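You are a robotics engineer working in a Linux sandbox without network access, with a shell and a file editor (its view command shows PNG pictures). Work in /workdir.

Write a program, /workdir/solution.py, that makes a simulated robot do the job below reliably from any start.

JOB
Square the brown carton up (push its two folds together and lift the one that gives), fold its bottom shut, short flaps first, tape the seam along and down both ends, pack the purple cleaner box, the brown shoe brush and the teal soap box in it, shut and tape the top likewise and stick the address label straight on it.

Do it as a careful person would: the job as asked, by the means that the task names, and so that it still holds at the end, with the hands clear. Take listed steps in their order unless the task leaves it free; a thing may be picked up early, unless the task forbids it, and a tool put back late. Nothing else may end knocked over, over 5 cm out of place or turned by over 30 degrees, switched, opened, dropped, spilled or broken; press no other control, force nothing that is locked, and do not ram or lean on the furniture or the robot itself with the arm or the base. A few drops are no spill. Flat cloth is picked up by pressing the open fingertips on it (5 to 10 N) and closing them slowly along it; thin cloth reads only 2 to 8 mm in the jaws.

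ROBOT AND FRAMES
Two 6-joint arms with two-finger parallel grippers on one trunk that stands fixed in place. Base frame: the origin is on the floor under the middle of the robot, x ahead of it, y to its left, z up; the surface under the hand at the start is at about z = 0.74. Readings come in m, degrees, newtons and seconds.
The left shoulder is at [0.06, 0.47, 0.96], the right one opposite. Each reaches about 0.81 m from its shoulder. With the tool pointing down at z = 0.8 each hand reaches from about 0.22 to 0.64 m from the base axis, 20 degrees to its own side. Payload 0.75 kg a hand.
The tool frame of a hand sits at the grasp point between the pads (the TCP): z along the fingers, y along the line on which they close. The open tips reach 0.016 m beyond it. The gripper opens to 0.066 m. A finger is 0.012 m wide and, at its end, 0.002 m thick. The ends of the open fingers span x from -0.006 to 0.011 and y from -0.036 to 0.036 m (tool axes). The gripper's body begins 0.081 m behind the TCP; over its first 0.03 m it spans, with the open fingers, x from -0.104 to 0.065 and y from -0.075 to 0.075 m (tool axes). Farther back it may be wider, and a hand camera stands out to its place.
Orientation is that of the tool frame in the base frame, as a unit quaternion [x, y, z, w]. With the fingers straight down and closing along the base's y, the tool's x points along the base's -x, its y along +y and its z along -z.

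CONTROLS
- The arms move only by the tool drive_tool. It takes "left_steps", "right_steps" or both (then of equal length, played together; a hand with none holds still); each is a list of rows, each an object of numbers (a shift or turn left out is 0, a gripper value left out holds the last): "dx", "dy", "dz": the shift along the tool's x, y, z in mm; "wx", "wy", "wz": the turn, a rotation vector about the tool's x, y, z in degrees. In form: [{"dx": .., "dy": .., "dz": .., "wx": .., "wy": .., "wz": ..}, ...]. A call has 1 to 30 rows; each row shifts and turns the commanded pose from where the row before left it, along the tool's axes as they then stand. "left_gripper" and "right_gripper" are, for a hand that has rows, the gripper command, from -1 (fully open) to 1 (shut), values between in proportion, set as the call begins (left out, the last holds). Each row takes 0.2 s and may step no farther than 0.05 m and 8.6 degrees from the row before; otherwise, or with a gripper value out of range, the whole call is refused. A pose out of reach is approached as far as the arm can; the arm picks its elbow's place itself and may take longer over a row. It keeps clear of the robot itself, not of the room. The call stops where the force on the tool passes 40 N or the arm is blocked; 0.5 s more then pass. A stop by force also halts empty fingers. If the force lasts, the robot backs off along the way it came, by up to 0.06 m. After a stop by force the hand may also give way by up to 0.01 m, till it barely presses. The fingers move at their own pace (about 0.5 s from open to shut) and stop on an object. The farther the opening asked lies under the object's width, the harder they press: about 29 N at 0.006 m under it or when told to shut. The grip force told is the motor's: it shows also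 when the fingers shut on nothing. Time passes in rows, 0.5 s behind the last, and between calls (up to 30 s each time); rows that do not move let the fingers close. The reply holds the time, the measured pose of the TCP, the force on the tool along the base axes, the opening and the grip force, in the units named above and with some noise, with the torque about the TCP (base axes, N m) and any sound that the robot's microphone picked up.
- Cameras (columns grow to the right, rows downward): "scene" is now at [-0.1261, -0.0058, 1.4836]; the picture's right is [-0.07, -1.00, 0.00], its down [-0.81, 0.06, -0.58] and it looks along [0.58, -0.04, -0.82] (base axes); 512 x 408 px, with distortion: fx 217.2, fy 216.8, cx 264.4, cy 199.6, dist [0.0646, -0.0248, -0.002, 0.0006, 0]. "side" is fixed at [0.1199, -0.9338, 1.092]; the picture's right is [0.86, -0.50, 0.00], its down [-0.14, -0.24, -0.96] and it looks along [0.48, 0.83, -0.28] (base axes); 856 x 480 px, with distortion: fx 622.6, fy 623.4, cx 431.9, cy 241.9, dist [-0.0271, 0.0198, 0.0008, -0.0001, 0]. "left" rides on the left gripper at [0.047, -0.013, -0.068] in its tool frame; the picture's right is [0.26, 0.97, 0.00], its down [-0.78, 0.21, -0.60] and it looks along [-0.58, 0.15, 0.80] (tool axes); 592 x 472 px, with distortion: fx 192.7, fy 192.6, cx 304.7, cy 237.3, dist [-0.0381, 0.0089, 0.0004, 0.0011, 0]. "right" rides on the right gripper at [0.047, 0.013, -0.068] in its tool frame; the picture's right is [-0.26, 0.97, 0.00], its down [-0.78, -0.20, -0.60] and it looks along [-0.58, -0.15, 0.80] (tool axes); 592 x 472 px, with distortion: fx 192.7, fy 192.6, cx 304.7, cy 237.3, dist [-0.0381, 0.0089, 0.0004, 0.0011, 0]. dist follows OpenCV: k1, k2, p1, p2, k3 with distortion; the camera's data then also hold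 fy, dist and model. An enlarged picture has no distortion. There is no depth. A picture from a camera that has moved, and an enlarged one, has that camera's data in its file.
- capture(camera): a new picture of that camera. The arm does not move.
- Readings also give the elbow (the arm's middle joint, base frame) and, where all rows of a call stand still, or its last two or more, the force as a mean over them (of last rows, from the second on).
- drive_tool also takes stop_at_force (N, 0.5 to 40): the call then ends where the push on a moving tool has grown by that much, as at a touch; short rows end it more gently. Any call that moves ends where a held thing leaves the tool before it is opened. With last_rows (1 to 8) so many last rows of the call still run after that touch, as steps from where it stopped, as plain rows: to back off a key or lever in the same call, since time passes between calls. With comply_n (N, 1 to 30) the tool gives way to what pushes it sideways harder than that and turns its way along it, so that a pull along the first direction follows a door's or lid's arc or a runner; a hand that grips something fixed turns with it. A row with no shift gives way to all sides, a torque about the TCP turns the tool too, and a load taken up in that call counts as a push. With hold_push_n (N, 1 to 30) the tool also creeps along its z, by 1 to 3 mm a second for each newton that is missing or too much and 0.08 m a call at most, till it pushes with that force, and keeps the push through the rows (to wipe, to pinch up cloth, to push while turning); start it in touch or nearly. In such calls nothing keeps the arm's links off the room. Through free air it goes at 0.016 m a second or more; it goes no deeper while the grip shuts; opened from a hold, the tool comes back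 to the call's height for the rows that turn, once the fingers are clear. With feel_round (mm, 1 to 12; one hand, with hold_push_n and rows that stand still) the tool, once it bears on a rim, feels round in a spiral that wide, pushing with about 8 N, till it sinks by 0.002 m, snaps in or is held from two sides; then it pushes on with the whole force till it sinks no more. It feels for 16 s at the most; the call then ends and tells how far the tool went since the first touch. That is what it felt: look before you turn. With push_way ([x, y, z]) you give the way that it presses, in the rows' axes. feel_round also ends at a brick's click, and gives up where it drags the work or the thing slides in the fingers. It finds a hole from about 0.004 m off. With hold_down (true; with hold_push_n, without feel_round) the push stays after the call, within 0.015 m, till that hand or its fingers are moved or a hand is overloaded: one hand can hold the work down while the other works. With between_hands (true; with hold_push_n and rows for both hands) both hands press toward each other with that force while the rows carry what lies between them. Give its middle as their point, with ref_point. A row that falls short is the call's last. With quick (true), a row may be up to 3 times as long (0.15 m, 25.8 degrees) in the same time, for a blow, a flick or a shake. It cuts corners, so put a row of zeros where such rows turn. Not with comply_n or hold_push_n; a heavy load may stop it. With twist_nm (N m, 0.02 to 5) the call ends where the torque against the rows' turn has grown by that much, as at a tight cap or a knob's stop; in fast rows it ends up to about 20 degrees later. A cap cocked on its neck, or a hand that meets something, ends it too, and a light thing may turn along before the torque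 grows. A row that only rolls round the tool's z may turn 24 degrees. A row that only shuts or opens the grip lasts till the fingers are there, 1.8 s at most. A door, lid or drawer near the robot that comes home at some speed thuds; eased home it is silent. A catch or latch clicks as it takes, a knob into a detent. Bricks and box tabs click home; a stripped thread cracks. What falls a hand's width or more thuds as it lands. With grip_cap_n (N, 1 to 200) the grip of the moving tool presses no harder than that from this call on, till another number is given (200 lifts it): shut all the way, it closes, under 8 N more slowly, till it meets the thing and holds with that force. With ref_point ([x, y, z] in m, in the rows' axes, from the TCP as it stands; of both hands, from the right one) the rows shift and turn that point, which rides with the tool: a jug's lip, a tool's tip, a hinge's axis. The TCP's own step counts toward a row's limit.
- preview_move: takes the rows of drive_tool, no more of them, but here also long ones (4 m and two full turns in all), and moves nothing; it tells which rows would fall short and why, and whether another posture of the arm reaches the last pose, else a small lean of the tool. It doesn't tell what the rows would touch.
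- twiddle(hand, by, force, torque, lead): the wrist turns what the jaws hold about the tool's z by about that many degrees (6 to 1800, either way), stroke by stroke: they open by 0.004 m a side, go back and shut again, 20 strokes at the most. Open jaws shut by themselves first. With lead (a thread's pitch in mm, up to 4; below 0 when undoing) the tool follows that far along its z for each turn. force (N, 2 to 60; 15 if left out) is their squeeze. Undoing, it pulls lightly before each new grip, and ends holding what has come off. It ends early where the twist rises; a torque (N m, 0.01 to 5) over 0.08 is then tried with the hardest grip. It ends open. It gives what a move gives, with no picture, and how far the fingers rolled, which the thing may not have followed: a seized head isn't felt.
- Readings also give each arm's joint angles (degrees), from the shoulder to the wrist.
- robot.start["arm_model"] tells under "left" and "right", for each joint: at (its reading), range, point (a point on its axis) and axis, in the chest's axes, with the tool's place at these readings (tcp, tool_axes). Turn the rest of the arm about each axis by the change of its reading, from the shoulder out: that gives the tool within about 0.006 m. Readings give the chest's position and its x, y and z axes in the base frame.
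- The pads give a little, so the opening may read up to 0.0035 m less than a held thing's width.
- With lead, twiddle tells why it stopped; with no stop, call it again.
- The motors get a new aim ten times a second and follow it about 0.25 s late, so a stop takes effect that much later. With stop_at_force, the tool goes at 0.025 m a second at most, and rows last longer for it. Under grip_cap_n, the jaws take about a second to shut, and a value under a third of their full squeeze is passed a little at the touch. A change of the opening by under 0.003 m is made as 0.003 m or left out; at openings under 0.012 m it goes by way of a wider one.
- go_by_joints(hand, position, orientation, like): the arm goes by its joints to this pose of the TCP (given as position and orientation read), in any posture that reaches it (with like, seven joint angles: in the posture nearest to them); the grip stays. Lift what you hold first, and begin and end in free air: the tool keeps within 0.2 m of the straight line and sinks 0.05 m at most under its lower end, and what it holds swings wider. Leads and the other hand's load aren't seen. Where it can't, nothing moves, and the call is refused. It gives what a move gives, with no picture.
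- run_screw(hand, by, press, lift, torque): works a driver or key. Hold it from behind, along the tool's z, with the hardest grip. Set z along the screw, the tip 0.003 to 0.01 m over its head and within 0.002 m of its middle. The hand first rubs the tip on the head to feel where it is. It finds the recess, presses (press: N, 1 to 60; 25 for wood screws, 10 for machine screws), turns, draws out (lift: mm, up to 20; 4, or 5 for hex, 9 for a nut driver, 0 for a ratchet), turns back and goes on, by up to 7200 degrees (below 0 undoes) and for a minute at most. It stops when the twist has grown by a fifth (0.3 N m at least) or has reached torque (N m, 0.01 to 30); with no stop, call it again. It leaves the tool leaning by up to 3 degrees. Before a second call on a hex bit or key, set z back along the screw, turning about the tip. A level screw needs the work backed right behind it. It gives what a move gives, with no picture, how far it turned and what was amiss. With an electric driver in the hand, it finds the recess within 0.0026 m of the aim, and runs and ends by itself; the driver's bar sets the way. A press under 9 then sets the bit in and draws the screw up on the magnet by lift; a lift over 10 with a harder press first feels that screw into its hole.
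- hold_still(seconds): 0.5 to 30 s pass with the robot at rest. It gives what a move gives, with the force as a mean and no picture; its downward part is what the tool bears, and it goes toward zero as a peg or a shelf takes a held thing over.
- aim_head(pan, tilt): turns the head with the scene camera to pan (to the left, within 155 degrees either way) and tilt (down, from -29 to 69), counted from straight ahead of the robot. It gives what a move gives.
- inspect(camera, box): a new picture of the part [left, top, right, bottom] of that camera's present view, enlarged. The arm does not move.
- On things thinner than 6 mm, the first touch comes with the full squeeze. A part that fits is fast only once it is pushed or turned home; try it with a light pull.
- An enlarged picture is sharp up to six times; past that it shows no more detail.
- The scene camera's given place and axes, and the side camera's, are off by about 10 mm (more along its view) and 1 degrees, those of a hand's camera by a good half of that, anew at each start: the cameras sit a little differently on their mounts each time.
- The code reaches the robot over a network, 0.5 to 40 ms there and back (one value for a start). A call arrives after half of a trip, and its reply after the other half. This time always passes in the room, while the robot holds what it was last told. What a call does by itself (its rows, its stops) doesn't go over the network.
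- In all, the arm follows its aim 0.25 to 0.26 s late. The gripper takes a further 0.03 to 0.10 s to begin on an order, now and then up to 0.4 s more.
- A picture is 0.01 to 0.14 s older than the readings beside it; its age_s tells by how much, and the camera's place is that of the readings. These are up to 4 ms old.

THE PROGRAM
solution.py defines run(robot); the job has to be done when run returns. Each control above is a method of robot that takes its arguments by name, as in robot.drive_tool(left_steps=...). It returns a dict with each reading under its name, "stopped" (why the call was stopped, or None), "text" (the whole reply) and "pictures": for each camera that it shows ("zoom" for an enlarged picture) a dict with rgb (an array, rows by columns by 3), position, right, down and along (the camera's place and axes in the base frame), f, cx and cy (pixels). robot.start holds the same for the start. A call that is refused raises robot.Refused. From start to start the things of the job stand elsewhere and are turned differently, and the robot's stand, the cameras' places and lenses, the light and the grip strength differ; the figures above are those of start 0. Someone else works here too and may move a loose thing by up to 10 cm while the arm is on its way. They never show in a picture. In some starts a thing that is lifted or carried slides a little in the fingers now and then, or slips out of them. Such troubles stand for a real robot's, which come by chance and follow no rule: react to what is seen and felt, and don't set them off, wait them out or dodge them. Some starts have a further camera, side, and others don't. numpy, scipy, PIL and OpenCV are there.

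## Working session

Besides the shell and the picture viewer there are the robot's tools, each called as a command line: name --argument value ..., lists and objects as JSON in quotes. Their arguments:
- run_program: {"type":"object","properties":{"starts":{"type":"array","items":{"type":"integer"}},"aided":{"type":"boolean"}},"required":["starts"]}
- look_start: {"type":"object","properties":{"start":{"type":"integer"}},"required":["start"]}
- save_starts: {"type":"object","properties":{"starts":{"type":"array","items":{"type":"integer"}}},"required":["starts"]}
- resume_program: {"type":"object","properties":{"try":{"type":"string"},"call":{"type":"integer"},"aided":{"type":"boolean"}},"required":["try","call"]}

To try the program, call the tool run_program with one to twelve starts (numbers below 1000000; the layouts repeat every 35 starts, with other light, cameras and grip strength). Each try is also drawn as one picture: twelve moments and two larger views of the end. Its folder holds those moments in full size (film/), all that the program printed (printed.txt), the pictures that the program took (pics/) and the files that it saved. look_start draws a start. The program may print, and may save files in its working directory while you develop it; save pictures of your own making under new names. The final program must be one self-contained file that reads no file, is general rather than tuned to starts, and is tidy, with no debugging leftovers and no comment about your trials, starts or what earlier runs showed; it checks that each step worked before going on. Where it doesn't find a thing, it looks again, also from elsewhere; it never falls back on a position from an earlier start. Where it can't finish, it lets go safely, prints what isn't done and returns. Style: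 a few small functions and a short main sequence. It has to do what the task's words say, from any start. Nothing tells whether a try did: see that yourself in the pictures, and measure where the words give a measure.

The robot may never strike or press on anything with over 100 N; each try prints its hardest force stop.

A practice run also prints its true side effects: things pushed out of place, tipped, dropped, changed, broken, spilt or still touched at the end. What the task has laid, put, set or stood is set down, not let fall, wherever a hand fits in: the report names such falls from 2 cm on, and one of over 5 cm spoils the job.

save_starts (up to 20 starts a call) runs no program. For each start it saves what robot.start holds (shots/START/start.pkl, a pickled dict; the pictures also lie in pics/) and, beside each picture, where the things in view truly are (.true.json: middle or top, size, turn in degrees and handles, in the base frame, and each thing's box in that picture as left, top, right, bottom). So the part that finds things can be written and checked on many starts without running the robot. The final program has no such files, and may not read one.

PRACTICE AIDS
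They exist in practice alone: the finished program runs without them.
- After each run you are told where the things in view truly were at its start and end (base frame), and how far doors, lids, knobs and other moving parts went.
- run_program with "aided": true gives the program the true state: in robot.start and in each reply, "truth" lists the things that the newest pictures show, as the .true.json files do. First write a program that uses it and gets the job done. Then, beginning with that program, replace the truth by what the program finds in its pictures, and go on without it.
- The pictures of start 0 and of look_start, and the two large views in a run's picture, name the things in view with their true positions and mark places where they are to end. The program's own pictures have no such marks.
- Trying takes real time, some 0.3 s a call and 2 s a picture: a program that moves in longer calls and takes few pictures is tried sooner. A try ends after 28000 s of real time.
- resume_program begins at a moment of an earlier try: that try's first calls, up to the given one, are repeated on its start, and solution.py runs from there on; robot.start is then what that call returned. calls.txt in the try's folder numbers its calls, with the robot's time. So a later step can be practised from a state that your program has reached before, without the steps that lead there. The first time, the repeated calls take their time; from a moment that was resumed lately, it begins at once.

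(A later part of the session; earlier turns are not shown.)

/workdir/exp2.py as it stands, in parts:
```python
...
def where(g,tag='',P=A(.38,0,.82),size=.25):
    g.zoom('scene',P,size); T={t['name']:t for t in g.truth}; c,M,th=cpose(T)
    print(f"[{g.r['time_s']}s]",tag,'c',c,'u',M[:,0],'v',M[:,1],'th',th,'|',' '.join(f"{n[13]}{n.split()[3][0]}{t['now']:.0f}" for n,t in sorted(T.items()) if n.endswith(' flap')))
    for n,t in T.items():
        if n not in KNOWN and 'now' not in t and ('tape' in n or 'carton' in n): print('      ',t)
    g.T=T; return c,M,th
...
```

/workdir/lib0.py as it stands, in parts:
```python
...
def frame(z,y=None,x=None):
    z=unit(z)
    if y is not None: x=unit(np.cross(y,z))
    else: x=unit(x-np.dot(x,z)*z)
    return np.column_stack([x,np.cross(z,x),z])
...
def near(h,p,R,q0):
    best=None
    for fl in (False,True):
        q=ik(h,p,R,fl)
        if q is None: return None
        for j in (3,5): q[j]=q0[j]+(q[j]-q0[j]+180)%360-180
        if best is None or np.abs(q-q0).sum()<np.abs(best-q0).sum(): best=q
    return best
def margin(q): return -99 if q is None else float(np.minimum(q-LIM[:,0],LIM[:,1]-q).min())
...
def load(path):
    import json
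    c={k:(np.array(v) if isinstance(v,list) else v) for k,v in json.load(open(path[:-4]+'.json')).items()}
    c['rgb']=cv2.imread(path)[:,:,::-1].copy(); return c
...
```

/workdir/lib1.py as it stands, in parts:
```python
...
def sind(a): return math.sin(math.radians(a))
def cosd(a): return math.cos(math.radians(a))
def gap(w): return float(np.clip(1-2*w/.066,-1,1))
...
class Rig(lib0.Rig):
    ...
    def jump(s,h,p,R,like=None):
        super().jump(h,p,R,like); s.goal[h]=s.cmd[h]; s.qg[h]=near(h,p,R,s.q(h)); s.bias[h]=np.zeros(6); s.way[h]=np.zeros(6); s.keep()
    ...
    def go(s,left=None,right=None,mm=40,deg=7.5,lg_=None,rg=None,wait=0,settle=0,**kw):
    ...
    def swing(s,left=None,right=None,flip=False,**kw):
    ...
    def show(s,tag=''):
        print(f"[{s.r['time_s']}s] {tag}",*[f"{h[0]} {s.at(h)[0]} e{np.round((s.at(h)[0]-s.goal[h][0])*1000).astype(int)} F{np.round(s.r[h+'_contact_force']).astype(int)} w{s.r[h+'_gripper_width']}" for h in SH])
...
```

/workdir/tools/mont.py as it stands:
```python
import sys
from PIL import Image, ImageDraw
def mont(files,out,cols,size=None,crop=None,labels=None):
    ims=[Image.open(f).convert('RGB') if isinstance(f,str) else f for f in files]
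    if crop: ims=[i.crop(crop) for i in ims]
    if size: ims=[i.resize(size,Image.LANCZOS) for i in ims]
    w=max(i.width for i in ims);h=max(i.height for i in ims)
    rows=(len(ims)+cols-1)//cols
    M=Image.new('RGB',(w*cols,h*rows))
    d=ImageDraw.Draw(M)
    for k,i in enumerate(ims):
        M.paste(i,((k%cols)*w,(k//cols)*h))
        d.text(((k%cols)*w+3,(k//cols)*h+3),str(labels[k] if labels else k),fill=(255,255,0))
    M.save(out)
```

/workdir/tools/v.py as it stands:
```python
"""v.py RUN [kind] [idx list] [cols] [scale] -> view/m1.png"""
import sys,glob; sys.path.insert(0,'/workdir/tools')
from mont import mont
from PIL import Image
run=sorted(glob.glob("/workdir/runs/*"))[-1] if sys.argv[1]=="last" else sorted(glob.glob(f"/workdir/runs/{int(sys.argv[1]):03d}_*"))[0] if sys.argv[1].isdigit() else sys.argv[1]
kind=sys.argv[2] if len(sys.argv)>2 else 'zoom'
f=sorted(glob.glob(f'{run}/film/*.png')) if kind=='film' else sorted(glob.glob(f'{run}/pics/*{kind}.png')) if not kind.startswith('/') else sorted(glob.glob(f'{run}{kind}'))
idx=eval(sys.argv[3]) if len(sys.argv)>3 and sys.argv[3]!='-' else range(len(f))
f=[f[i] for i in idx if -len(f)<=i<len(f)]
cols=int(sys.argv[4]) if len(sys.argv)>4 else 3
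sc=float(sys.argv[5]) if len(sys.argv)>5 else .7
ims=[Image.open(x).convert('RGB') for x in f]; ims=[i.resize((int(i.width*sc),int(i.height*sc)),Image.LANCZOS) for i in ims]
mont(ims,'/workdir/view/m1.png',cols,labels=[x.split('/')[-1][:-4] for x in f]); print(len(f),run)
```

View /workdir/start0/pics/000_scene.png

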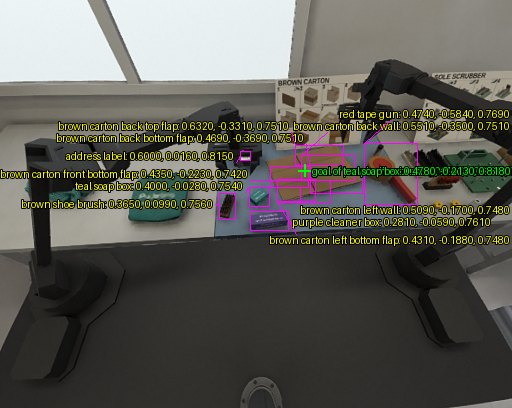

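```bash
cd /workdir; python -c "
import json
d=json.load(open('shots/5/pics/000_scene.true.json'))
for t in d['things']: print(t)
print([k for k in d])
"; ls runs; python tools/v.py 28 film - 4 .5
```

```text
{'name': 'brown carton', 'centre': [0.474, -0.001, 0.742], 'size': [0.22, 0.091, 0.004], 'yaw': -88.0, 'tilt': 0, 'foot_top_z': [0.74, 0.743]}
{'name': 'purple cleaner box', 'centre': [0.288, 0.168, 0.761], 'size': [0.135, 0.042, 0.042], 'yaw': -93.0, 'tilt': 0, 'foot_top_z': [0.74, 0.782], 'box': [210, 249, 250, 269]}
{'name': 'brown carton inside', 'top': [0.434, -0.002, 0.818], 'size': [0.208, 0.138], 'yaw': -88.0}
{'name': 'brown shoe brush', 'centre': [0.436, 0.203, 0.756], 'size': [0.104, 0.04, 0.033], 'yaw': -80.0, 'tilt': 0, 'foot_top_z': [0.74, 0.773], 'box': [216, 221, 241, 233]}
{'name': 'teal soap box', 'centre': [0.297, 0.042, 0.754], 'size': [0.07, 0.045, 0.028], 'yaw': -168.0, 'tilt': 0, 'foot_top_z': [0.74, 0.768], 'box': [258, 249, 273, 271]}
{'name': 'address label', 'centre': [0.595, 0.175, 0.815], 'size': [0.06, 0.09, 0.0], 'yaw': -94.0, 'tilt': 0, 'foot_top_z': [0.814, 0.816], 'box': [231, 183, 249, 198]}
{'name': 'brown carton front bottom flap', 'centre': [0.39, -0.003, 0.742], 'handles': [[0.359, 0.031, 0.742]], 'moves': 'turns', 'axis': [-0.03, 1.0, 0.0], 'pivot': [0.428, -0.002, 0.742], 'now': 0.0, 'shut_open': [90.0, 0.0], 'box': [250, 233, 306, 250]}
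{'name': 'brown carton back bottom flap', 'centre': [0.394, -0.153, 0.751], 'handles': [[0.365, -0.19, 0.751]], 'moves': 'turns', 'axis': [0.03, -1.0, 0.0], 'pivot': [0.432, -0.152, 0.751], 'now': 0.0, 'shut_open': [90.0, 0.0], 'box': [289, 232, 346, 251]}
{'name': 'brown carton left bottom flap', 'centre': [0.393, 0.032, 0.748], 'handles': [[0.364, 0.007, 0.749]], 'moves': 'turns', 'axis': [0.03, -1.0, 0.03], 'pivot': [0.431, 0.033, 0.748], 'now': 0.0, 'shut_open': [90.0, 0.0], 'box': [250, 231, 288, 248]}
{'name': 'brown carton left wall', 'centre': [0.473, 0.034, 0.748], 'moves': 'turns', 'axis': [-1.0, -0.03, 0.0], 'pivot': [0.475, -0.041, 0.749], 'now': 2.0, 'shut_open': [90.0, 0.0], 'box': [251, 215, 288, 231]}
{'name': 'brown carton back wall', 'centre': [0.478, -0.151, 0.751], 'moves': 'turns', 'axis': [-1.0, -0.03, 0.0], 'pivot': [0.48, -0.261, 0.749], 'now': 178.0, 'shut_open': [90.0, 0.0], 'box': [287, 215, 344, 235]}
{'name': 'label feeder', 'centre': [0.633, 0.172, 0.777], 'size': [0.12, 0.118, 0.075], 'yaw': -94.0, 'tilt': 0, 'foot_top_z': [0.74, 0.815], 'box': [227, 177, 257, 205]}
{'name': 'brown carton left top flap', 'centre': [0.553, 0.036, 0.748], 'handles': [[0.582, 0.037, 0.748]], 'moves': 'turns', 'axis': [-0.03, 1.0, -0.03], 'pivot': [0.514, 0.035, 0.748], 'now': 0.0, 'shut_open': [90.0, 0.0], 'box': [254, 203, 286, 216]}
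{'name': 'brown carton front top flap', 'centre': [0.557, 0.001, 0.742], 'handles': [[0.587, 0.002, 0.742]], 'moves': 'turns', 'axis': [0.03, -1.0, 0.0], 'pivot': [0.519, 0.0, 0.742], 'now': 0.0, 'shut_open': [90.0, 0.0]}
{'name': 'brown carton back top flap', 'centre': [0.561, -0.149, 0.751], 'handles': [[0.591, -0.148, 0.751]], 'moves': 'turns', 'axis': [-0.03, 1.0, 0.0], 'pivot': [0.523, -0.15, 0.751], 'now': 0.0, 'shut_open': [90.0, 0.0], 'box': [291, 202, 338, 217]}
{'name': 'folded teal t-shirt', 'centre': [0.428, 0.513, 0.771], 'size': [0.215, 0.244, 0.021], 'yaw': -89.0, 'tilt': 0, 'foot_top_z': [0.759, 0.783], 'box': [116, 202, 184, 249]}
['time_s', 'things']
003_start0
004_start0
005_start0
006_start0
007_start1
008_start5
009_start5
010_start5
011_start5
012_start5
013_start5
014_start5
015_start5
016_start5
017_start41
017_start5
017_start77
018_start5
019_start41
019_start5
020_start5
021_start5
022_start5
023_start5
024_start5
025_start5
026_start5
027_start5
028_start5
12 /workdir/runs/028_start5
```

```bash
cd /workdir
cat > exp3.py <<'E'
from exp2 import *
def pinchpose(c,M,a=18,depth=.035,back=0,end=-1):
    u,v,w=M.T; n=-end*v*cosd(a)-w*sind(a)
    return {h:tip(c+s*u*.112+end*v*(.117-depth)-n*back,frame(n,x=-w)) for h,s in(('left',-1),('right',1))}
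def path(L): return {h:[x[h] for x in L] for h in L[0]}
def lying(yaw): u=Rz(yaw)@A(1,0,0); return np.column_stack([u,np.cross(UP,u),UP])
def standup(g,c,M,to,yaw):
    y0=math.degrees(math.atan2(M[1,0],M[0,0])); M=lying(y0)
    P=pinchpose(c+UP*.05,M,back=.06,a=35)
    g.swing(**P,lg_=gap(.035),rg=gap(.035)); g.go(**pinchpose(c,M,back=.05),settle=1); g.show('pre'); where(g,'pre')
    g.go(**pinchpose(c,M),mm=15,settle=1); g.go(lg_=1,rg=1,wait=3); g.show('pinched'); where(g,'pinched')
    end=A(*to,Z+.121); L=[]
    for k in np.linspace(0,1,7):
        p=c+(end-c)*k; p[2]=Z+np.interp(k,[0,.3,.7,1],[.10,.15,.16,.14])
        L.append(pinchpose(p,lying(y0+(yaw-y0)*k)@Rx(-90*k)))
    g.go(**path(L[:4]),mm=25); g.show('mid'); where(g,'mid')
    g.go(**path(L[4:]),mm=25); g.show('up'); where(g,'up')
    M2=lying(yaw)@Rx(-90)
    g.go(**pinchpose(end,M2),mm=6); g.show('down'); where(g,'down')
    g.go(lg_=gap(.03),rg=gap(.03),wait=2); g.go(**pinchpose(end,M2,back=.05),mm=20); where(g,'free')
if __name__=='__main__':
    c=A(.381,.004,.818)
    for nm,cc,M in(('lying',c,lying(-100)),('end',A(.36,0,.88),lying(-115)@Rx(-90)),('end',A(.36,0,.88),lying(-90)@Rx(-90))):
        for b in (0,.05):
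            print(nm,b,*[(h,ik(h,*P)) for h,P in pinchpose(cc,M,back=b).items()])
E
python exp3.py
cat > solution.py <<'E'
import sys
sys.path.insert(0,'/workdir')
from exp3 import *
@guard
def run(robot):
    g=Rig(robot); c,M,th=where(g,'start')
    standup(g,c,M,(.34,0),-100)
E
```

```text
lying 0 ('left', array([  79.371,   35.07 ,  127.537, -104.33 ,   66.731,  162.27 ])) ('right', array([ 87.44 ,  43.556, 103.338, -73.914,  78.955, 146.508]))
lying 0.05 ('left', array([ 87.968,  31.085, 131.163, -95.807,  69.222, 161.4  ])) ('right', array([ 93.843,  42.111, 101.691, -68.372,  83.397, 144.743]))
end 0 ('left', array([ 44.208,  56.803,  15.058,   7.128, 124.987,  22.433])) ('right', array([47.377, 21.669, 77.766, 17.164, 86.352, 70.404]))
end 0.05 ('left', None) ('right', array([45.571, 21.86 , 68.345, 17.03 , 95.704, 71.395]))
end 0 ('left', array([ 44.308,  32.76 ,  59.6  ,  12.68 , 100.473,  45.215])) ('right', array([ 44.308,  32.76 ,  59.6  ,  12.68 , 100.473,  45.215]))
end 0.05 ('left', array([ 43.128,  36.897,  43.293,  13.228, 112.599,  46.857])) ('right', array([ 43.128,  36.897,  43.293,  13.228, 112.599,  46.857]))
```

resume_program --try "026_start5" --call 63 --aided true

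```text
start 5: the program ran to its end; ended at 99 s after 4 calls; force stops 0; side effects: none; picture: runs/029_start5/film.png
truly, at the start (base frame, m): brown carton middle [0.474, -0.001, 0.742], turned -88.0 degrees; purple cleaner box middle [0.288, 0.168, 0.761], turned -93.0 degrees; brown carton inside top [0.434, -0.002, 0.818], turned -88.0 degrees; brown shoe brush middle [0.436, 0.203, 0.756], turned -80.0 degrees; teal soap box middle [0.297, 0.042, 0.754], turned -168.0 degrees; address label middle [0.595, 0.175, 0.815], turned -94.0 degrees; brown carton front bottom flap middle [0.39, -0.003, 0.742], turned to 0.0 degrees (shut 90.0, open 0.0); brown carton back bottom flap middle [0.394, -0.153, 0.751], turned to 0.0 degrees (shut 90.0, open 0.0); brown carton left bottom flap middle [0.393, 0.032, 0.748], turned to 0.0 degrees (shut 90.0, open 0.0); brown carton left wall middle [0.473, 0.034, 0.748], turned to 2.0 degrees (shut 90.0, open 0.0); brown carton back wall middle [0.478, -0.151, 0.751], turned to 178.0 degrees (shut 90.0, open 0.0); label feeder middle [0.633, 0.172, 0.777], turned -94.0 degrees; brown carton left top flap middle [0.553, 0.036, 0.748], turned to 0.0 degrees (shut 90.0, open 0.0); brown carton front top flap middle [0.557, 0.001, 0.742], turned to 0.0 degrees (shut 90.0, open 0.0); brown carton back top flap middle [0.561, -0.149, 0.751], turned to 0.0 degrees (shut 90.0, open 0.0); folded teal t-shirt middle [0.428, 0.513, 0.771], turned -89.0 degrees
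truly, at the end (base frame, m): brown carton middle [0.384, 0.005, 0.742], turned -100.0 degrees; purple cleaner box middle [0.309, 0.352, 0.761], turned 179.0 degrees; brown carton inside top [0.345, 0.012, 0.818], turned -100.0 degrees; brown shoe brush middle [0.449, 0.349, 0.756], turned 1.0 degrees; teal soap box middle [0.568, 0.348, 0.754], turned -179.0 degrees; address label middle [0.595, 0.175, 0.815], turned -94.0 degrees; brown carton right bottom flap middle [0.287, -0.088, 0.818], turned to 0.6 degrees (shut 90.0, open 0.0); brown carton left bottom flap middle [0.324, 0.132, 0.819], turned to -0.0 degrees (shut 90.0, open 0.0); brown carton back bottom flap middle [0.302, 0.026, 0.895], turned to 0.5 degrees (shut 90.0, open 0.0); brown carton right wall middle [0.365, -0.102, 0.819], turned to 92.6 degrees (shut 90.0, open 0.0); brown carton left wall middle [0.403, 0.118, 0.819], turned to 92.6 degrees (shut 90.0, open 0.0); brown carton front bottom flap middle [0.301, 0.019, 0.742], turned to 0.4 degrees (shut 90.0, open 0.0); brown carton back wall middle [0.385, 0.012, 0.895], turned to 87.4 degrees (shut 90.0, open 0.0); brown carton right top flap middle [0.444, -0.115, 0.818], turned to 0.3 degrees (shut 90.0, open 0.0); brown carton left top flap middle [0.482, 0.105, 0.819], turned to 0.0 degrees (shut 90.0, open 0.0); brown carton back top flap middle [0.467, -0.003, 0.895], turned to 0.1 degrees (shut 90.0, open 0.0)
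truly, parts that move: brown carton front bottom flap turns from 90 (shut) to 0 (open) degrees: 0 at the start, 0 to 0.4 on the way, 0.4 at the end; brown carton back bottom flap turns from 90 (shut) to 0 (open) degrees: 0 at the start, 0 to 0.5 on the way, 0.5 at the end; brown carton left bottom flap turns from 90 (shut) to 0 (open) degrees: 0 at the start, 0 to 0 on the way, -0 at the end; brown carton left wall turns from 90 (shut) to 0 (open) degrees: 2 at the start, 2 to 92.6 on the way, 92.6 at the end; brown carton back wall turns from 90 (shut) to 0 (open) degrees: 178 at the start, 87.4 to 178 on the way, 87.4 at the end; brown carton left top flap turns from 90 (shut) to 0 (open) degrees: 0 at the start, 0 to 0 on the way, 0 at the end; brown carton front top flap turns from 90 (shut) to 0 (open) degrees: 0 at the start, 0 to 0 on the way, 0 at the end; brown carton back top flap turns from 90 (shut) to 0 (open) degrees: 0 at the start, 0 to 0.1 on the way, 0.1 at the end
state from /workdir/runs/026_start5/rig.pkl
[91.4s] start c [0.381 0.003 0.819] u [-0.173 -0.985 -0.002] v [ 0.985 -0.173  0.001] th 92.6 | bb0 bt0 lb-0 lt0 rb0 rt0
   ! ["left hand out of reach, approached as far as the arm can: row 3 (row 3: the arm would meet the robot's body; short by 0.023 m and 6.0 degrees)", "right hand out of reach, approached as far as the arm can: row 3 (row 3: the arm would meet the robot's body; short by 0.023 m and 5.0 degrees)"]
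   STOP None
HALT None
```

```bash
cd /workdir
cat > /tmp/k.py <<'E'
import sys; sys.path.insert(0,'/workdir')
from exp3 import *
def sq(c,u,phi,t,half,sx):
    # phi: roll of the jaw line from horizontal ; hand leans from 'above' by 90-t about the jaw line
    f=np.cross(UP,u); w=rv(u*phi)@f; n=np.cross(u,w)
    out={}
    for h,s in(('left',-1),('right',1)):
        z=-s*u*sind(t)-n*cosd(t)
        out[h]=tip(c+s*u*half,frame(z,y=w*sx[h]))
    return out
for x in(.34,.42):
  for h in SH:
    for sx in(1,-1):
      for d in(1,-1):
        for fl in(0,1):
            q=None;Q=[]
            for k in np.linspace(0,1,13):
                P=sq(A(x,0,.74+np.interp(k,[0,.5,1],[.12,.16,.06])),A(0,-1,0),d*180*k,55+70*k,.114,{'left':sx,'right':sx})[h]
                q=ik(h,*P,fl) if q is None else near(h,*P,q); Q.append(q)
            Q=np.array(Q); m=min(margin(q) for q in Q)
            if m>-15: print(x,h,sx,d,fl,'m %.0f'%m,Q[0].round(),Q[6].round(),Q[-1].round())
E
python /tmp/k.py
```

```text
0.34 left 1 1 1 m 23 [ 33.  19. 125. -89. -44.  47.] [ 27.  32. 128. -65. -81. -72.] [  33.   29.  124.  -79.  -45. -148.]
0.34 left 1 -1 0 m 36 [  33.   19.  125.   91.   44. -133.] [ 27.  32. 128. 115.  81. -72.] [ 33.  29. 124. 101.  45.  32.]
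0.34 left -1 1 0 m 27 [ 33.  19. 125.  91.  44.  47.] [ 27.  32. 128. 115.  81. -72.] [  33.   29.  124.  101.   45. -148.]
0.34 left -1 -1 1 m 24 [  33.   19.  125.  -89.  -44. -133.] [ 27.  32. 128. -65. -81. -72.] [ 33.  29. 124. -79. -45.  32.]
0.34 right 1 1 0 m 27 [ 33.  19. 125.  91.  44.  47.] [ 27.  32. 128. 115.  81. -72.] [  33.   29.  124.  101.   45. -148.]
0.34 right 1 -1 1 m 24 [  33.   19.  125.  -89.  -44. -133.] [ 27.  32. 128. -65. -81. -72.] [ 33.  29. 124. -79. -45.  32.]
0.34 right -1 1 1 m 23 [ 33.  19. 125. -89. -44.  47.] [ 27.  32. 128. -65. -81. -72.] [  33.   29.  124.  -79.  -45. -148.]
0.34 right -1 -1 0 m 36 [  33.   19.  125.   91.   44. -133.] [ 27.  32. 128. 115.  81. -72.] [ 33.  29. 124. 101.  45.  32.]
0.42 left 1 1 1 m 24 [  26.   28.  108. -101.  -48.   57.] [ 21.  38. 111. -72. -79. -61.] [  26.   36.  108.  -93.  -47. -134.]
0.42 left 1 -1 0 m 29 [  26.   28.  108.   79.   48. -123.] [ 21.  38. 111. 108.  79. -61.] [ 26.  36. 108.  87.  47.  46.]
0.42 left -1 1 0 m 26 [ 26.  28. 108.  79.  48.  57.] [ 21.  38. 111. 108.  79. -61.] [  26.   36.  108.   87.   47. -134.]
0.42 left -1 -1 1 m 24 [  26.   28.  108. -101.  -48. -123.] [ 21.  38. 111. -72. -79. -61.] [ 26.  36. 108. -93. -47.  46.]
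0.42 right 1 1 0 m 26 [ 26.  28. 108.  79.  48.  57.] [ 21.  38. 111. 108.  79. -61.] [  26.   36.  108.   87.   47. -134.]
0.42 right 1 -1 1 m 24 [  26.   28.  108. -101.  -48. -123.] [ 21.  38. 111. -72. -79. -61.] [ 26.  36. 108. -93. -47.  46.]
0.42 right -1 1 1 m 24 [  26.   28.  108. -101.  -48.   57.] [ 21.  38. 111. -72. -79. -61.] [  26.   36.  108.  -93.  -47. -134.]
0.42 right -1 -1 0 m 29 [  26.   28.  108.   79.   48. -123.] [ 21.  38. 111. 108.  79. -61.] [ 26.  36. 108.  87.  47.  46.]
```

```bash
cd /workdir; cat > exp3.py <<'E'
from exp2 import *
def path(L): return {h:[x[h] for x in L] for h in L[0]}
def lying(yaw): u=Rz(yaw)@A(1,0,0); return np.column_stack([u,np.cross(UP,u),UP])
def clamp(c,yaw,phi,half):
    u=Rz(yaw)@A(1,0,0); w=rv(-u*phi)@np.cross(UP,u); n=np.cross(u,w); lean=35*cosd(phi)
    return {h:tip(c+s*u*half,frame(-s*u*cosd(lean)-n*sind(lean),y=-s*w)) for h,s in(('left',-1),('right',1))}
def roll(g,c,yaw,end,yaw2,phis=(45,135),pre=.010,high=.16):
    half=.117
    g.swing(**clamp(c+UP*.08,yaw,phis[0],half+.04),lg_=-1,rg=-1); g.go(**clamp(c,yaw,phis[0],half+.02),settle=1); where(g,'pre')
    g.go(**clamp(c,yaw,phis[0],half-pre),mm=6); g.show('squeezed'); where(g,'squeezed')
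    n=round((phis[1]-phis[0])/15); L=[]
    for k in np.linspace(0,1,n+1):
        p=c+(end-c)*k; p[2]=max(p[2]+.02,Z+high-abs(k-.5)*.08)
        L.append(clamp(p,yaw+(yaw2-yaw)*k,phis[0]+(phis[1]-phis[0])*k,half-pre))
    g.go(**path(L[:1]),mm=15); g.show('lift'); where(g,'lift')
    g.go(**path(L[1:n//2+1]),mm=25); g.show('mid'); where(g,'mid')
    g.go(**path(L[n//2+1:]),mm=25); g.show('up'); where(g,'up')
    g.go(**clamp(end,yaw2,phis[1],half-pre),mm=8); g.show('down'); where(g,'down')
    g.go(**path([clamp(end,yaw2,phis[1],half+.02),clamp(end+UP*.08,yaw2,phis[1],half+.05)]),mm=15); where(g,'free')
E
cat > solution.py <<'E'
import sys
sys.path.insert(0,'/workdir')
from exp3 import *
@guard
def run(robot):
    g=Rig(robot); c,M,th=where(g,'start')
    roll(g,c,-100,A(.36,0,Z+.121),-100)
E
python - <<'E'
from exp3 import *
for ph in (45,90,135):
    print([ik(h,*P).round() for h,P in clamp(A(.38,0,.85),-100,ph,.117).items()])
E
```

```text
[array([ 22.,  46.,  89.,  73.,  82., -87.]), array([  25.,   34.,  117.,   96.,   67., -102.])]
[array([ 21.,  48., 104.,  99.,  85., -63.]), array([ 28.,  41., 128., 128.,  84., -82.])]
[array([ 26.,  32., 121., 113.,  60., -22.]), array([ 40.,  26., 138., 156.,  58., -41.])]
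```

resume_program --try "026_start5" --call 63 --aided true

```text
start 5: the program ran to its end; ended at 109 s after 18 calls; force stops 0; side effects: none; picture: runs/030_start5/film.png
truly, at the start (base frame, m): brown carton middle [0.474, -0.001, 0.742], turned -88.0 degrees; purple cleaner box middle [0.288, 0.168, 0.761], turned -93.0 degrees; brown carton inside top [0.434, -0.002, 0.818], turned -88.0 degrees; brown shoe brush middle [0.436, 0.203, 0.756], turned -80.0 degrees; teal soap box middle [0.297, 0.042, 0.754], turned -168.0 degrees; address label middle [0.595, 0.175, 0.815], turned -94.0 degrees; brown carton front bottom flap middle [0.39, -0.003, 0.742], turned to 0.0 degrees (shut 90.0, open 0.0); brown carton back bottom flap middle [0.394, -0.153, 0.751], turned to 0.0 degrees (shut 90.0, open 0.0); brown carton left bottom flap middle [0.393, 0.032, 0.748], turned to 0.0 degrees (shut 90.0, open 0.0); brown carton left wall middle [0.473, 0.034, 0.748], turned to 2.0 degrees (shut 90.0, open 0.0); brown carton back wall middle [0.478, -0.151, 0.751], turned to 178.0 degrees (shut 90.0, open 0.0); label feeder middle [0.633, 0.172, 0.777], turned -94.0 degrees; brown carton left top flap middle [0.553, 0.036, 0.748], turned to 0.0 degrees (shut 90.0, open 0.0); brown carton front top flap middle [0.557, 0.001, 0.742], turned to 0.0 degrees (shut 90.0, open 0.0); brown carton back top flap middle [0.561, -0.149, 0.751], turned to 0.0 degrees (shut 90.0, open 0.0); folded teal t-shirt middle [0.428, 0.513, 0.771], turned -89.0 degrees
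truly, at the end (base frame, m): brown carton middle [0.355, 0.034, 0.742], turned -90.0 degrees; purple cleaner box middle [0.309, 0.352, 0.761], turned 179.0 degrees; brown shoe brush middle [0.449, 0.349, 0.756], turned 1.0 degrees; teal soap box middle [0.568, 0.348, 0.754], turned -179.0 degrees; address label middle [0.595, 0.175, 0.815], turned -94.0 degrees; brown carton left wall middle [0.356, 0.126, 0.816], turned to 74.3 degrees (shut 90.0, open 0.0); brown carton left top flap middle [0.436, 0.125, 0.816], turned to 0.0 degrees (shut 90.0, open 0.0); brown carton right wall middle [0.354, -0.098, 0.815], turned to 74.3 degrees (shut 90.0, open 0.0); brown carton right bottom flap middle [0.274, -0.097, 0.815], turned to 0.2 degrees (shut 90.0, open 0.0); brown carton left bottom flap middle [0.276, 0.126, 0.816], turned to -0.0 degrees (shut 90.0, open 0.0); brown carton back wall middle [0.355, -0.006, 0.89], turned to 105.7 degrees (shut 90.0, open 0.0); brown carton back bottom flap middle [0.271, -0.006, 0.89], turned to 0.0 degrees (shut 90.0, open 0.0); brown carton right top flap middle [0.434, -0.098, 0.815], turned to 0.3 degrees (shut 90.0, open 0.0); brown carton back top flap middle [0.439, -0.007, 0.89], turned to 0.1 degrees (shut 90.0, open 0.0); brown carton front top flap middle [0.439, 0.034, 0.742], turned to 1.1 degrees (shut 90.0, open 0.0); brown carton front bottom flap middle [0.271, 0.035, 0.742], turned to 0.2 degrees (shut 90.0, open 0.0)
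truly, parts that move: brown carton front bottom flap turns from 90 (shut) to 0 (open) degrees: 0 at the start, 0 to 0.2 on the way, 0.2 at the end; brown carton back bottom flap turns from 90 (shut) to 0 (open) degrees: 0 at the start, 0 to 0 on the way, 0 at the end; brown carton left bottom flap turns from 90 (shut) to 0 (open) degrees: 0 at the start, 0 to 0 on the way, -0 at the end; brown carton left wall turns from 90 (shut) to 0 (open) degrees: 2 at the start, 2 to 92.6 on the way, 74.3 at the end; brown carton back wall turns from 90 (shut) to 0 (open) degrees: 178 at the start, 87.4 to 178 on the way, 105.7 at the end; brown carton left top flap turns from 90 (shut) to 0 (open) degrees: 0 at the start, 0 to 0 on the way, 0 at the end; brown carton front top flap turns from 90 (shut) to 0 (open) degrees: 0 at the start, 0 to 1.3 on the way, 1.1 at the end; brown carton back top flap turns from 90 (shut) to 0 (open) degrees: 0 at the start, 0 to 0.1 on the way, 0.1 at the end
state from /workdir/runs/026_start5/rig.pkl
[91.4s] start c [0.381 0.003 0.819] u [-0.173 -0.985 -0.002] v [ 0.985 -0.173  0.001] th 92.6 | bb0 bt0 lb-0 lt0 rb0 rt0
[97.3s] pre c [0.381 0.003 0.819] u [-0.173 -0.985 -0.002] v [ 0.985 -0.173  0.001] th 92.6 | bb0 bt0 fb0 lb-0 lt0 rb0 rt0
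[99.1s] squeezed l [0.415 0.132 0.82 ] e[ 8 10 -3] F[-10  19   5] w0.0655 r [ 0.368 -0.124  0.822] e[ 3 -7 -1] F[-14 -21  11] w0.0661
[99.1s] squeezed c [0.382 0.006 0.819] u [-0.142 -0.99  -0.002] v [ 0.99  -0.142  0.001] th 92.2 | bb0 bt0 fb0 lb-0 lt0 rb0 rt0
[100.5s] lift l [0.412 0.127 0.868] e[5 5 3] F[14  0 -6] w0.0658 r [ 0.363 -0.12   0.861] e[-2 -3 -4] F[ 8 -2 -9] w0.0661
[100.5s] lift c [0.389 0.008 0.838] u [-0.246 -0.952  0.184] v [ 0.968 -0.25   0.001] th 70.8 | bb0 bt0 fb0 lb-0 lt0 rb0 rt0
[102.9s] mid l [0.396 0.124 0.901] e[4 2 1] F[11  0 -9] w0.0658 r [ 0.349 -0.121  0.901] e[ 0 -1  1] F[  8   0 -10] w0.0661
[102.9s] mid c [0.374 0.004 0.874] u [-0.039 -0.957  0.289] v [ 0.966 -0.11  -0.232] th 71.4 | bb0 bt0 fb0 lb-0 lt0 rb0 rt0
[105.4s] up l [0.377 0.12  0.889] e[ 0 -1  3] F[ 9 -3 -8] w0.0658 r [ 0.334 -0.121  0.883] e[ 0 -2 -3] F[  6   4 -12] w0.0661
[105.4s] up c [0.353 0.012 0.856] u [ 0.061 -0.938  0.342] v [ 0.998  0.055 -0.029] th 59.8 | bb0 bt0 ft1 lb-0 lt0 rb0 rt0
[106.8s] down l [0.379 0.121 0.868] e[3 0 2] F[-9  9  7] w0.0658 r [ 0.337 -0.121  0.865] e[ 3 -2 -1] F[ -5 -12   8] w0.0661
[106.8s] down c [0.36  0.01  0.846] u [ 0.032 -0.96   0.277] v [0.999 0.033 0.002] th 57.2 | bb0 bt0 fb0 lb-0 lt0 rb0 rt0
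[109.2s] free c [0.355 0.014 0.816] u [-0.007 -1.     0.001] v [ 1.    -0.007  0.   ] th 74.3 | bb0 bt0 fb0 ft1 lb-0 lt0 rb0 rt0
```

```bash
cd /workdir; python tools/v.py last zoom "[1,2,3,4,5,6]" 3 .8
```

```text
6 /workdir/runs/030_start5
```

View /workdir/view/m1.png

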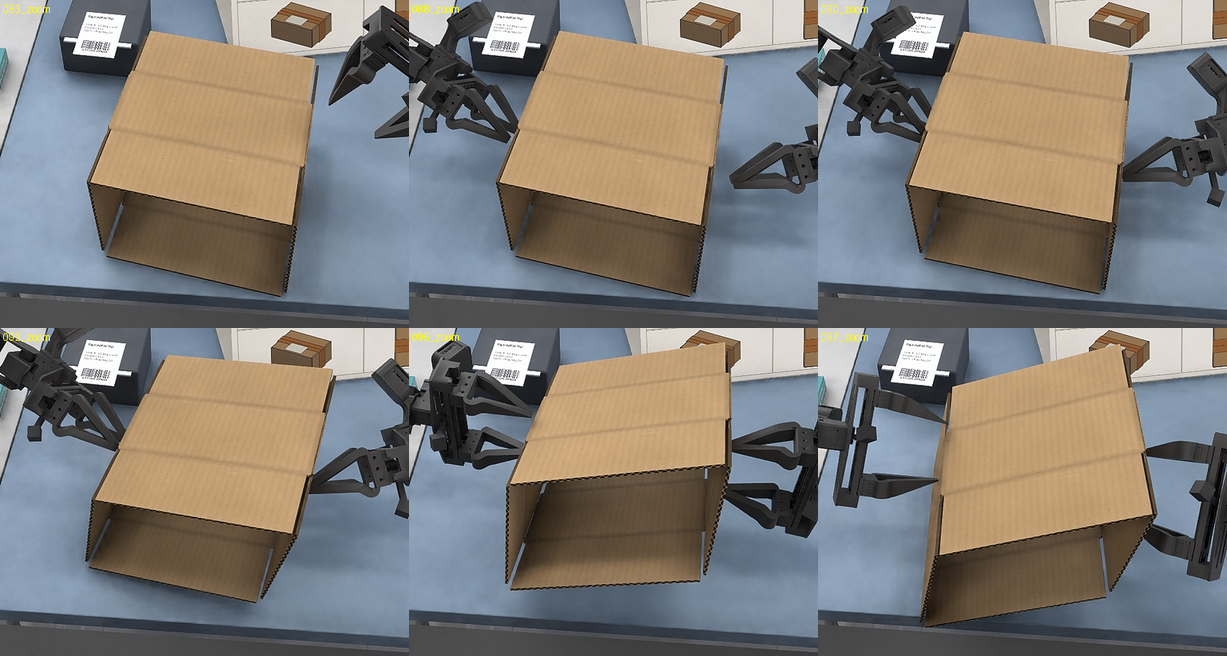

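```bash
cd /workdir
cat >> exp3.py <<'E'
def pinchpose(c,M,a=48,depth=.03,back=0,end=-1,low=.025):
    u,v,w=M.T; n=-end*v*cosd(a)-w*sind(a)
    return {h:tip(c+s*u*.112+end*v*(.117-depth+back)-w*low,frame(n,x=-w)) for h,s in(('left',-1),('right',1))}
def standup(g,c,y0,to,yaw):
    M=lying(y0)
    g.swing(**pinchpose(c+UP*.08,M,back=.05),lg_=gap(.035),rg=gap(.035)); g.go(**pinchpose(c,M,back=.04),settle=1); g.show('pre'); where(g,'pre')
    g.go(**pinchpose(c,M),mm=15,settle=1); g.go(lg_=1,rg=1,wait=3); g.show('pinched'); where(g,'pinched')
    end=A(*to,Z+.121); L=[]
    for k in np.linspace(0,1,7):
        p=c+(end-c)*k; p[2]=Z+np.interp(k,[0,.3,.7,1],[.10,.15,.16,.135])
        L.append(pinchpose(p,lying(y0+(yaw-y0)*k)@Rx(-90*k)))
    g.go(**path(L[:4]),mm=25); g.show('mid'); where(g,'mid')
    g.go(**path(L[4:]),mm=25); g.show('up'); where(g,'up')
    M2=lying(yaw)@Rx(-90)
    g.go(**pinchpose(end,M2),mm=6); g.show('down'); where(g,'down')
    g.go(lg_=gap(.03),rg=gap(.03),wait=2); g.go(**pinchpose(end,M2,back=.05,a=20),mm=20); where(g,'free')
E
cat > solution.py <<'E'
import sys
sys.path.insert(0,'/workdir')
from exp3 import *
@guard
def run(robot):
    g=Rig(robot); c,M,th=where(g,'start')
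    standup(g,c,-100,(.33,0),-90)
E
python - <<'E'
from exp3 import *
c=A(.381,.004,.818)
for nm,cc,M,kw in(('lying',c,lying(-100),{}),('lying',c,lying(-100),dict(back=.05)),('end',A(.33,0,.875),lying(-90)@Rx(-90),{}),('end',A(.33,0,.86),lying(-90)@Rx(-90),dict(back=.05,a=20))):
    print(nm,*[(h,ik(h,*P)) for h,P in pinchpose(cc,M,**kw).items()])
E
```

```text
lying ('left', array([ 70.385,  24.201, 124.188, -79.489,  36.274, 129.628])) ('right', array([ 79.682,  32.858, 105.993, -53.997,  55.803, 127.293]))
lying ('left', array([ 78.362,  21.933, 129.041, -76.892,  39.689, 135.071])) ('right', array([ 86.63 ,  33.2  , 105.282, -50.37 ,  59.654, 130.275]))
end ('left', array([ 41.439,  41.423,  55.989,  33.774, 117.784,  47.886])) ('right', array([ 41.439,  41.423,  55.989,  33.774, 117.784,  47.886]))
end ('left', array([ 48.308,  24.625,  66.848,  15.12 , 101.728,  49.676])) ('right', array([ 48.308,  24.625,  66.848,  15.12 , 101.728,  49.676]))
```

resume_program --try "026_start5" --call 63 --aided true

```text
start 5: the program ran to its end; ended at 98 s after 4 calls; force stops 0; side effects: pk carton right bottom is still touched; picture: runs/031_start5/film.png
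truly, at the start (base frame, m): brown carton middle [0.474, -0.001, 0.742], turned -88.0 degrees; purple cleaner box middle [0.288, 0.168, 0.761], turned -93.0 degrees; brown carton inside top [0.434, -0.002, 0.818], turned -88.0 degrees; brown shoe brush middle [0.436, 0.203, 0.756], turned -80.0 degrees; teal soap box middle [0.297, 0.042, 0.754], turned -168.0 degrees; address label middle [0.595, 0.175, 0.815], turned -94.0 degrees; brown carton front bottom flap middle [0.39, -0.003, 0.742], turned to 0.0 degrees (shut 90.0, open 0.0); brown carton back bottom flap middle [0.394, -0.153, 0.751], turned to 0.0 degrees (shut 90.0, open 0.0); brown carton left bottom flap middle [0.393, 0.032, 0.748], turned to 0.0 degrees (shut 90.0, open 0.0); brown carton left wall middle [0.473, 0.034, 0.748], turned to 2.0 degrees (shut 90.0, open 0.0); brown carton back wall middle [0.478, -0.151, 0.751], turned to 178.0 degrees (shut 90.0, open 0.0); label feeder middle [0.633, 0.172, 0.777], turned -94.0 degrees; brown carton left top flap middle [0.553, 0.036, 0.748], turned to 0.0 degrees (shut 90.0, open 0.0); brown carton front top flap middle [0.557, 0.001, 0.742], turned to 0.0 degrees (shut 90.0, open 0.0); brown carton back top flap middle [0.561, -0.149, 0.751], turned to 0.0 degrees (shut 90.0, open 0.0); folded teal t-shirt middle [0.428, 0.513, 0.771], turned -89.0 degrees
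truly, at the end (base frame, m): brown carton middle [0.375, 0.01, 0.742], turned -107.0 degrees; purple cleaner box middle [0.309, 0.352, 0.761], turned 179.0 degrees; brown carton inside top [0.337, 0.022, 0.818], turned -107.0 degrees; brown shoe brush middle [0.449, 0.349, 0.756], turned 1.0 degrees; teal soap box middle [0.568, 0.348, 0.754], turned -179.0 degrees; address label middle [0.595, 0.175, 0.815], turned -94.0 degrees; brown carton right bottom flap middle [0.268, -0.064, 0.818], turned to 1.6 degrees (shut 90.0, open 0.0); brown carton left bottom flap middle [0.335, 0.148, 0.818], turned to -0.0 degrees (shut 90.0, open 0.0); brown carton right wall middle [0.344, -0.089, 0.818], turned to 96.1 degrees (shut 90.0, open 0.0); brown carton back bottom flap middle [0.3, 0.05, 0.895], turned to 0.0 degrees (shut 90.0, open 0.0); brown carton front bottom flap middle [0.295, 0.035, 0.742], turned to 0.2 degrees (shut 90.0, open 0.0); brown carton left wall middle [0.411, 0.124, 0.818], turned to 96.1 degrees (shut 90.0, open 0.0); brown carton back wall middle [0.38, 0.025, 0.895], turned to 83.9 degrees (shut 90.0, open 0.0); brown carton right top flap middle [0.42, -0.113, 0.818], turned to 0.3 degrees (shut 90.0, open 0.0); brown carton left top flap middle [0.487, 0.1, 0.818], turned to 0.0 degrees (shut 90.0, open 0.0); brown carton back top flap middle [0.46, 0.0, 0.895], turned to 0.1 degrees (shut 90.0, open 0.0)
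truly, parts that move: brown carton front bottom flap turns from 90 (shut) to 0 (open) degrees: 0 at the start, 0 to 0.2 on the way, 0.2 at the end; brown carton back bottom flap turns from 90 (shut) to 0 (open) degrees: 0 at the start, 0 to 0 on the way, 0 at the end; brown carton left bottom flap turns from 90 (shut) to 0 (open) degrees: 0 at the start, 0 to 0 on the way, -0 at the end; brown carton left wall turns from 90 (shut) to 0 (open) degrees: 2 at the start, 2 to 96.1 on the way, 96.1 at the end; brown carton back wall turns from 90 (shut) to 0 (open) degrees: 178 at the start, 83.9 to 178 on the way, 83.9 at the end; brown carton left top flap turns from 90 (shut) to 0 (open) degrees: 0 at the start, 0 to 0 on the way, 0 at the end; brown carton front top flap turns from 90 (shut) to 0 (open) degrees: 0 at the start, 0 to 0 on the way, 0 at the end; brown carton back top flap turns from 90 (shut) to 0 (open) degrees: 0 at the start, 0 to 0.1 on the way, 0.1 at the end
state from /workdir/runs/026_start5/rig.pkl
[91.4s] start c [0.381 0.003 0.819] u [-0.173 -0.985 -0.002] v [ 0.985 -0.173  0.001] th 92.6 | bb0 bt0 lb-0 lt0 rb0 rt0
   ! ["left hand out of reach, approached as far as the arm can: row 3 (row 3: the arm would meet the robot's body; short by 0.017 m and 1.0 degrees)", "right hand out of reach, approached as far as the arm can: row 3 (row 3: the arm would meet the robot's body; short by 0.019 m and 0.0 degrees)"]
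   STOP None
HALT None
```

```bash
cd /workdir; cat > solution.py <<'E'
import sys,re
sys.path.insert(0,'/workdir')
from exp3 import *
def rows(a,L):
    out=[]
    for b in L:
        out.append(dict(zip(('dx','dy','dz','wx','wy','wz'),map(float,[*(a[1].T@(b[0]-a[0])*1000),*lg(a[1].T@b[1])])))); a=b
    return out
@guard
def run(robot):
    g=Rig(robot); g.jump('left',A(.35,.2,.95),DOWN); g.jump('right',A(.35,-.4,.95),DOWN)
    for a in (20,35,48,60,90):
        out=[]
        for x in (.2,.24,.26,.28,.30,.32,.34,.36):
            R=frame(A(cosd(a),0,-sind(a)),x=A(-1,0,-1.)); zs=np.arange(.90,.74,-.006)
            r=robot.preview_move(left_steps=rows(g.cmd['left'],[tip(A(x,.11,.96),R)]+[tip(A(x,.11,z),R) for z in zs]))
            m=re.search(r'row (\d+)',r['text'])
            out.append('%.2f:%s'%(x,'%.3f'%zs[max(0,int(m.group(1))-2)] if m else '-'))
            if a==48 and x==.24: print(r['text'][:600])
        print(a,out)
E
```

```text
(no output)
```

run_program --starts '[5]' --aided true

```text
start 5: the program ran to its end; ended at 4 s after 42 calls; force stops 0; side effects: none; picture: runs/032_start5/film.png
truly, at the start (base frame, m): brown carton middle [0.474, -0.001, 0.742], turned -88.0 degrees; purple cleaner box middle [0.288, 0.168, 0.761], turned -93.0 degrees; brown carton inside top [0.434, -0.002, 0.818], turned -88.0 degrees; brown shoe brush middle [0.436, 0.203, 0.756], turned -80.0 degrees; teal soap box middle [0.297, 0.042, 0.754], turned -168.0 degrees; address label middle [0.595, 0.175, 0.815], turned -94.0 degrees; brown carton front bottom flap middle [0.39, -0.003, 0.742], turned to 0.0 degrees (shut 90.0, open 0.0); brown carton back bottom flap middle [0.394, -0.153, 0.751], turned to 0.0 degrees (shut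 90.0, open 0.0); brown carton left bottom flap middle [0.393, 0.032, 0.748], turned to 0.0 degrees (shut 90.0, open 0.0); brown carton left wall middle [0.473, 0.034, 0.748], turned to 2.0 degrees (shut 90.0, open 0.0); brown carton back wall middle [0.478, -0.151, 0.751], turned to 178.0 degrees (shut 90.0, open 0.0); label feeder middle [0.633, 0.172, 0.777], turned -94.0 degrees; brown carton left top flap middle [0.553, 0.036, 0.748], turned to 0.0 degrees (shut 90.0, open 0.0); brown carton front top flap middle [0.557, 0.001, 0.742], turned to 0.0 degrees (shut 90.0, open 0.0); brown carton back top flap middle [0.561, -0.149, 0.751], turned to 0.0 degrees (shut 90.0, open 0.0); folded teal t-shirt middle [0.428, 0.513, 0.771], turned -89.0 degrees
truly, at the end (base frame, m): brown carton middle [0.474, -0.001, 0.742], turned -88.0 degrees; purple cleaner box middle [0.288, 0.168, 0.761], turned -93.0 degrees; brown carton inside top [0.434, -0.002, 0.818], turned -88.0 degrees; brown shoe brush middle [0.436, 0.203, 0.756], turned -80.0 degrees; teal soap box middle [0.297, 0.042, 0.754], turned -168.0 degrees; address label middle [0.595, 0.175, 0.815], turned -94.0 degrees; red tape gun middle [0.424, -0.369, 0.769], turned -7.0 degrees; brown carton left bottom flap middle [0.393, 0.032, 0.748], turned to 0.0 degrees (shut 90.0, open 0.0); yellow knob middle [0.313, -0.582, 0.75], turned 90.0 degrees; red toe brush middle [0.404, -0.635, 0.786], turned -90.0 degrees; brown carton left wall middle [0.473, 0.034, 0.748], turned to 2.0 degrees (shut 90.0, open 0.0); brown carton front bottom flap middle [0.39, -0.003, 0.742], turned to 0.0 degrees (shut 90.0, open 0.0); brown carton right bottom flap middle [0.399, -0.188, 0.744], turned to -0.0 degrees (shut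 90.0, open 0.0); yellow knob middle [0.313, -0.65, 0.75], turned 90.0 degrees; brown carton back bottom flap middle [0.394, -0.153, 0.751], turned to 0.0 degrees (shut 90.0, open 0.0); cream sole brush middle [0.538, -0.585, 0.758], turned -90.0 degrees
truly, parts that move: brown carton front bottom flap turns from 90 (shut) to 0 (open) degrees: 0 at the start, 0 to 0 on the way, 0 at the end; brown carton back bottom flap turns from 90 (shut) to 0 (open) degrees: 0 at the start, 0 to 0 on the way, 0 at the end; brown carton left bottom flap turns from 90 (shut) to 0 (open) degrees: 0 at the start, 0 to 0 on the way, 0 at the end; brown carton left wall turns from 90 (shut) to 0 (open) degrees: 2 at the start, 2 to 2 on the way, 2 at the end; brown carton back wall turns from 90 (shut) to 0 (open) degrees: 178 at the start, 178 to 178 on the way, 178 at the end; brown carton left top flap turns from 90 (shut) to 0 (open) degrees: 0 at the start, 0 to 0 on the way, 0 at the end; brown carton front top flap turns from 90 (shut) to 0 (open) degrees: 0 at the start, 0 to 0 on the way, 0 at the end; brown carton back top flap turns from 90 (shut) to 0 (open) degrees: 0 at the start, 0 to 0 on the way, 0 at the end
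20 ['0.20:0.858', '0.24:0.858', '0.26:0.858', '0.28:0.858', '0.30:0.816', '0.32:0.816', '0.34:0.810', '0.36:0.804']
35 ['0.20:0.828', '0.24:0.828', '0.26:0.828', '0.28:0.828', '0.30:0.774', '0.32:0.774', '0.34:0.768', '0.36:-']
left hand would fall short: row 18, 19, 20, 21, 22, 23, 24, 25, 26, 27, 28 (row 18: the arm would meet the robot's body; short by 0.006 m and 0.0 degrees; no clear posture reaches the last pose from here)
48 ['0.20:0.822', '0.24:0.804', '0.26:0.804', '0.28:0.804', '0.30:0.744', '0.32:-', '0.34:-', '0.36:-']
60 ['0.20:0.816', '0.24:0.786', '0.26:0.786', '0.28:0.780', '0.30:-', '0.32:-', '0.34:-', '0.36:-']
90 ['0.20:0.774', '0.24:-', '0.26:-', '0.28:-', '0.30:-', '0.32:-', '0.34:-', '0.36:-']
```

```bash
cd /workdir
python - <<'E'
import re
s=open('exp3.py').read()
s=s[:s.index('def pinchpose')]
s+='''def pinchpose(c,M,a=54,depth=.022,back=0,end=-1,low=0.):
    u,v,w=M.T; n=-end*v*cosd(a)-w*sind(a)
    return {h:tip(c+s*u*.112+end*v*(.117-depth+back)-w*low,frame(n,x=-w)) for h,s in(('left',-1),('right',1))}
def standup(g,c,y0,to,yaw):
    M=lying(y0)
    g.go(**{h:(g.goal[h][0]*A(1,1,0)+UP*1.0,None) for h in SH})
    g.swing(**pinchpose(c+UP*.15,M,back=.04),lg_=gap(.035),rg=gap(.035)); g.go(**pinchpose(c,M,back=.035),settle=1); g.show('pre'); where(g,'pre')
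    g.go(**pinchpose(c,M),mm=10,settle=1); where(g,'in'); g.go(lg_=1,rg=1,wait=3); g.show('pinched'); where(g,'pinched')
    end=A(*to,Z+.121); L=[]
    for k in np.linspace(0,1,7):
        p=c+(end-c)*k; p[2]=Z+np.interp(k,[0,.3,.7,1],[.10,.15,.16,.16])
        L.append(pinchpose(p,lying(y0+(yaw-y0)*k)@Rx(-70*k)))
    g.go(**path(L[:2]),mm=25); g.show('lift'); where(g,'lift')
    g.go(**path(L[2:4]),mm=25); g.show('mid'); where(g,'mid')
    g.go(**path(L[4:]),mm=25); g.show('up'); where(g,'up')
    M2=lying(yaw)@Rx(-90)
    g.go(**pinchpose(end+UP*.03,M2,a=34),grip_cap_n=3,lg_=1,rg=1,wait=5); g.show('weak'); where(g,'weak')
    g.go(**pinchpose(end,M2,a=34),mm=6); g.show('down'); where(g,'down')
    g.go(lg_=gap(.03),rg=gap(.03),wait=2,grip_cap_n=200); g.go(**pinchpose(end,M2,back=.05,a=10),mm=20); where(g,'free')
'''
open('exp3.py','w').write(s)
E
cat > solution.py <<'E'
import sys
sys.path.insert(0,'/workdir')
from exp3 import *
@guard
def run(robot):
    g=Rig(robot); c,M,th=where(g,'start')
    standup(g,c,-100,(.34,0),-90)
E
```

```text
(no output)
```

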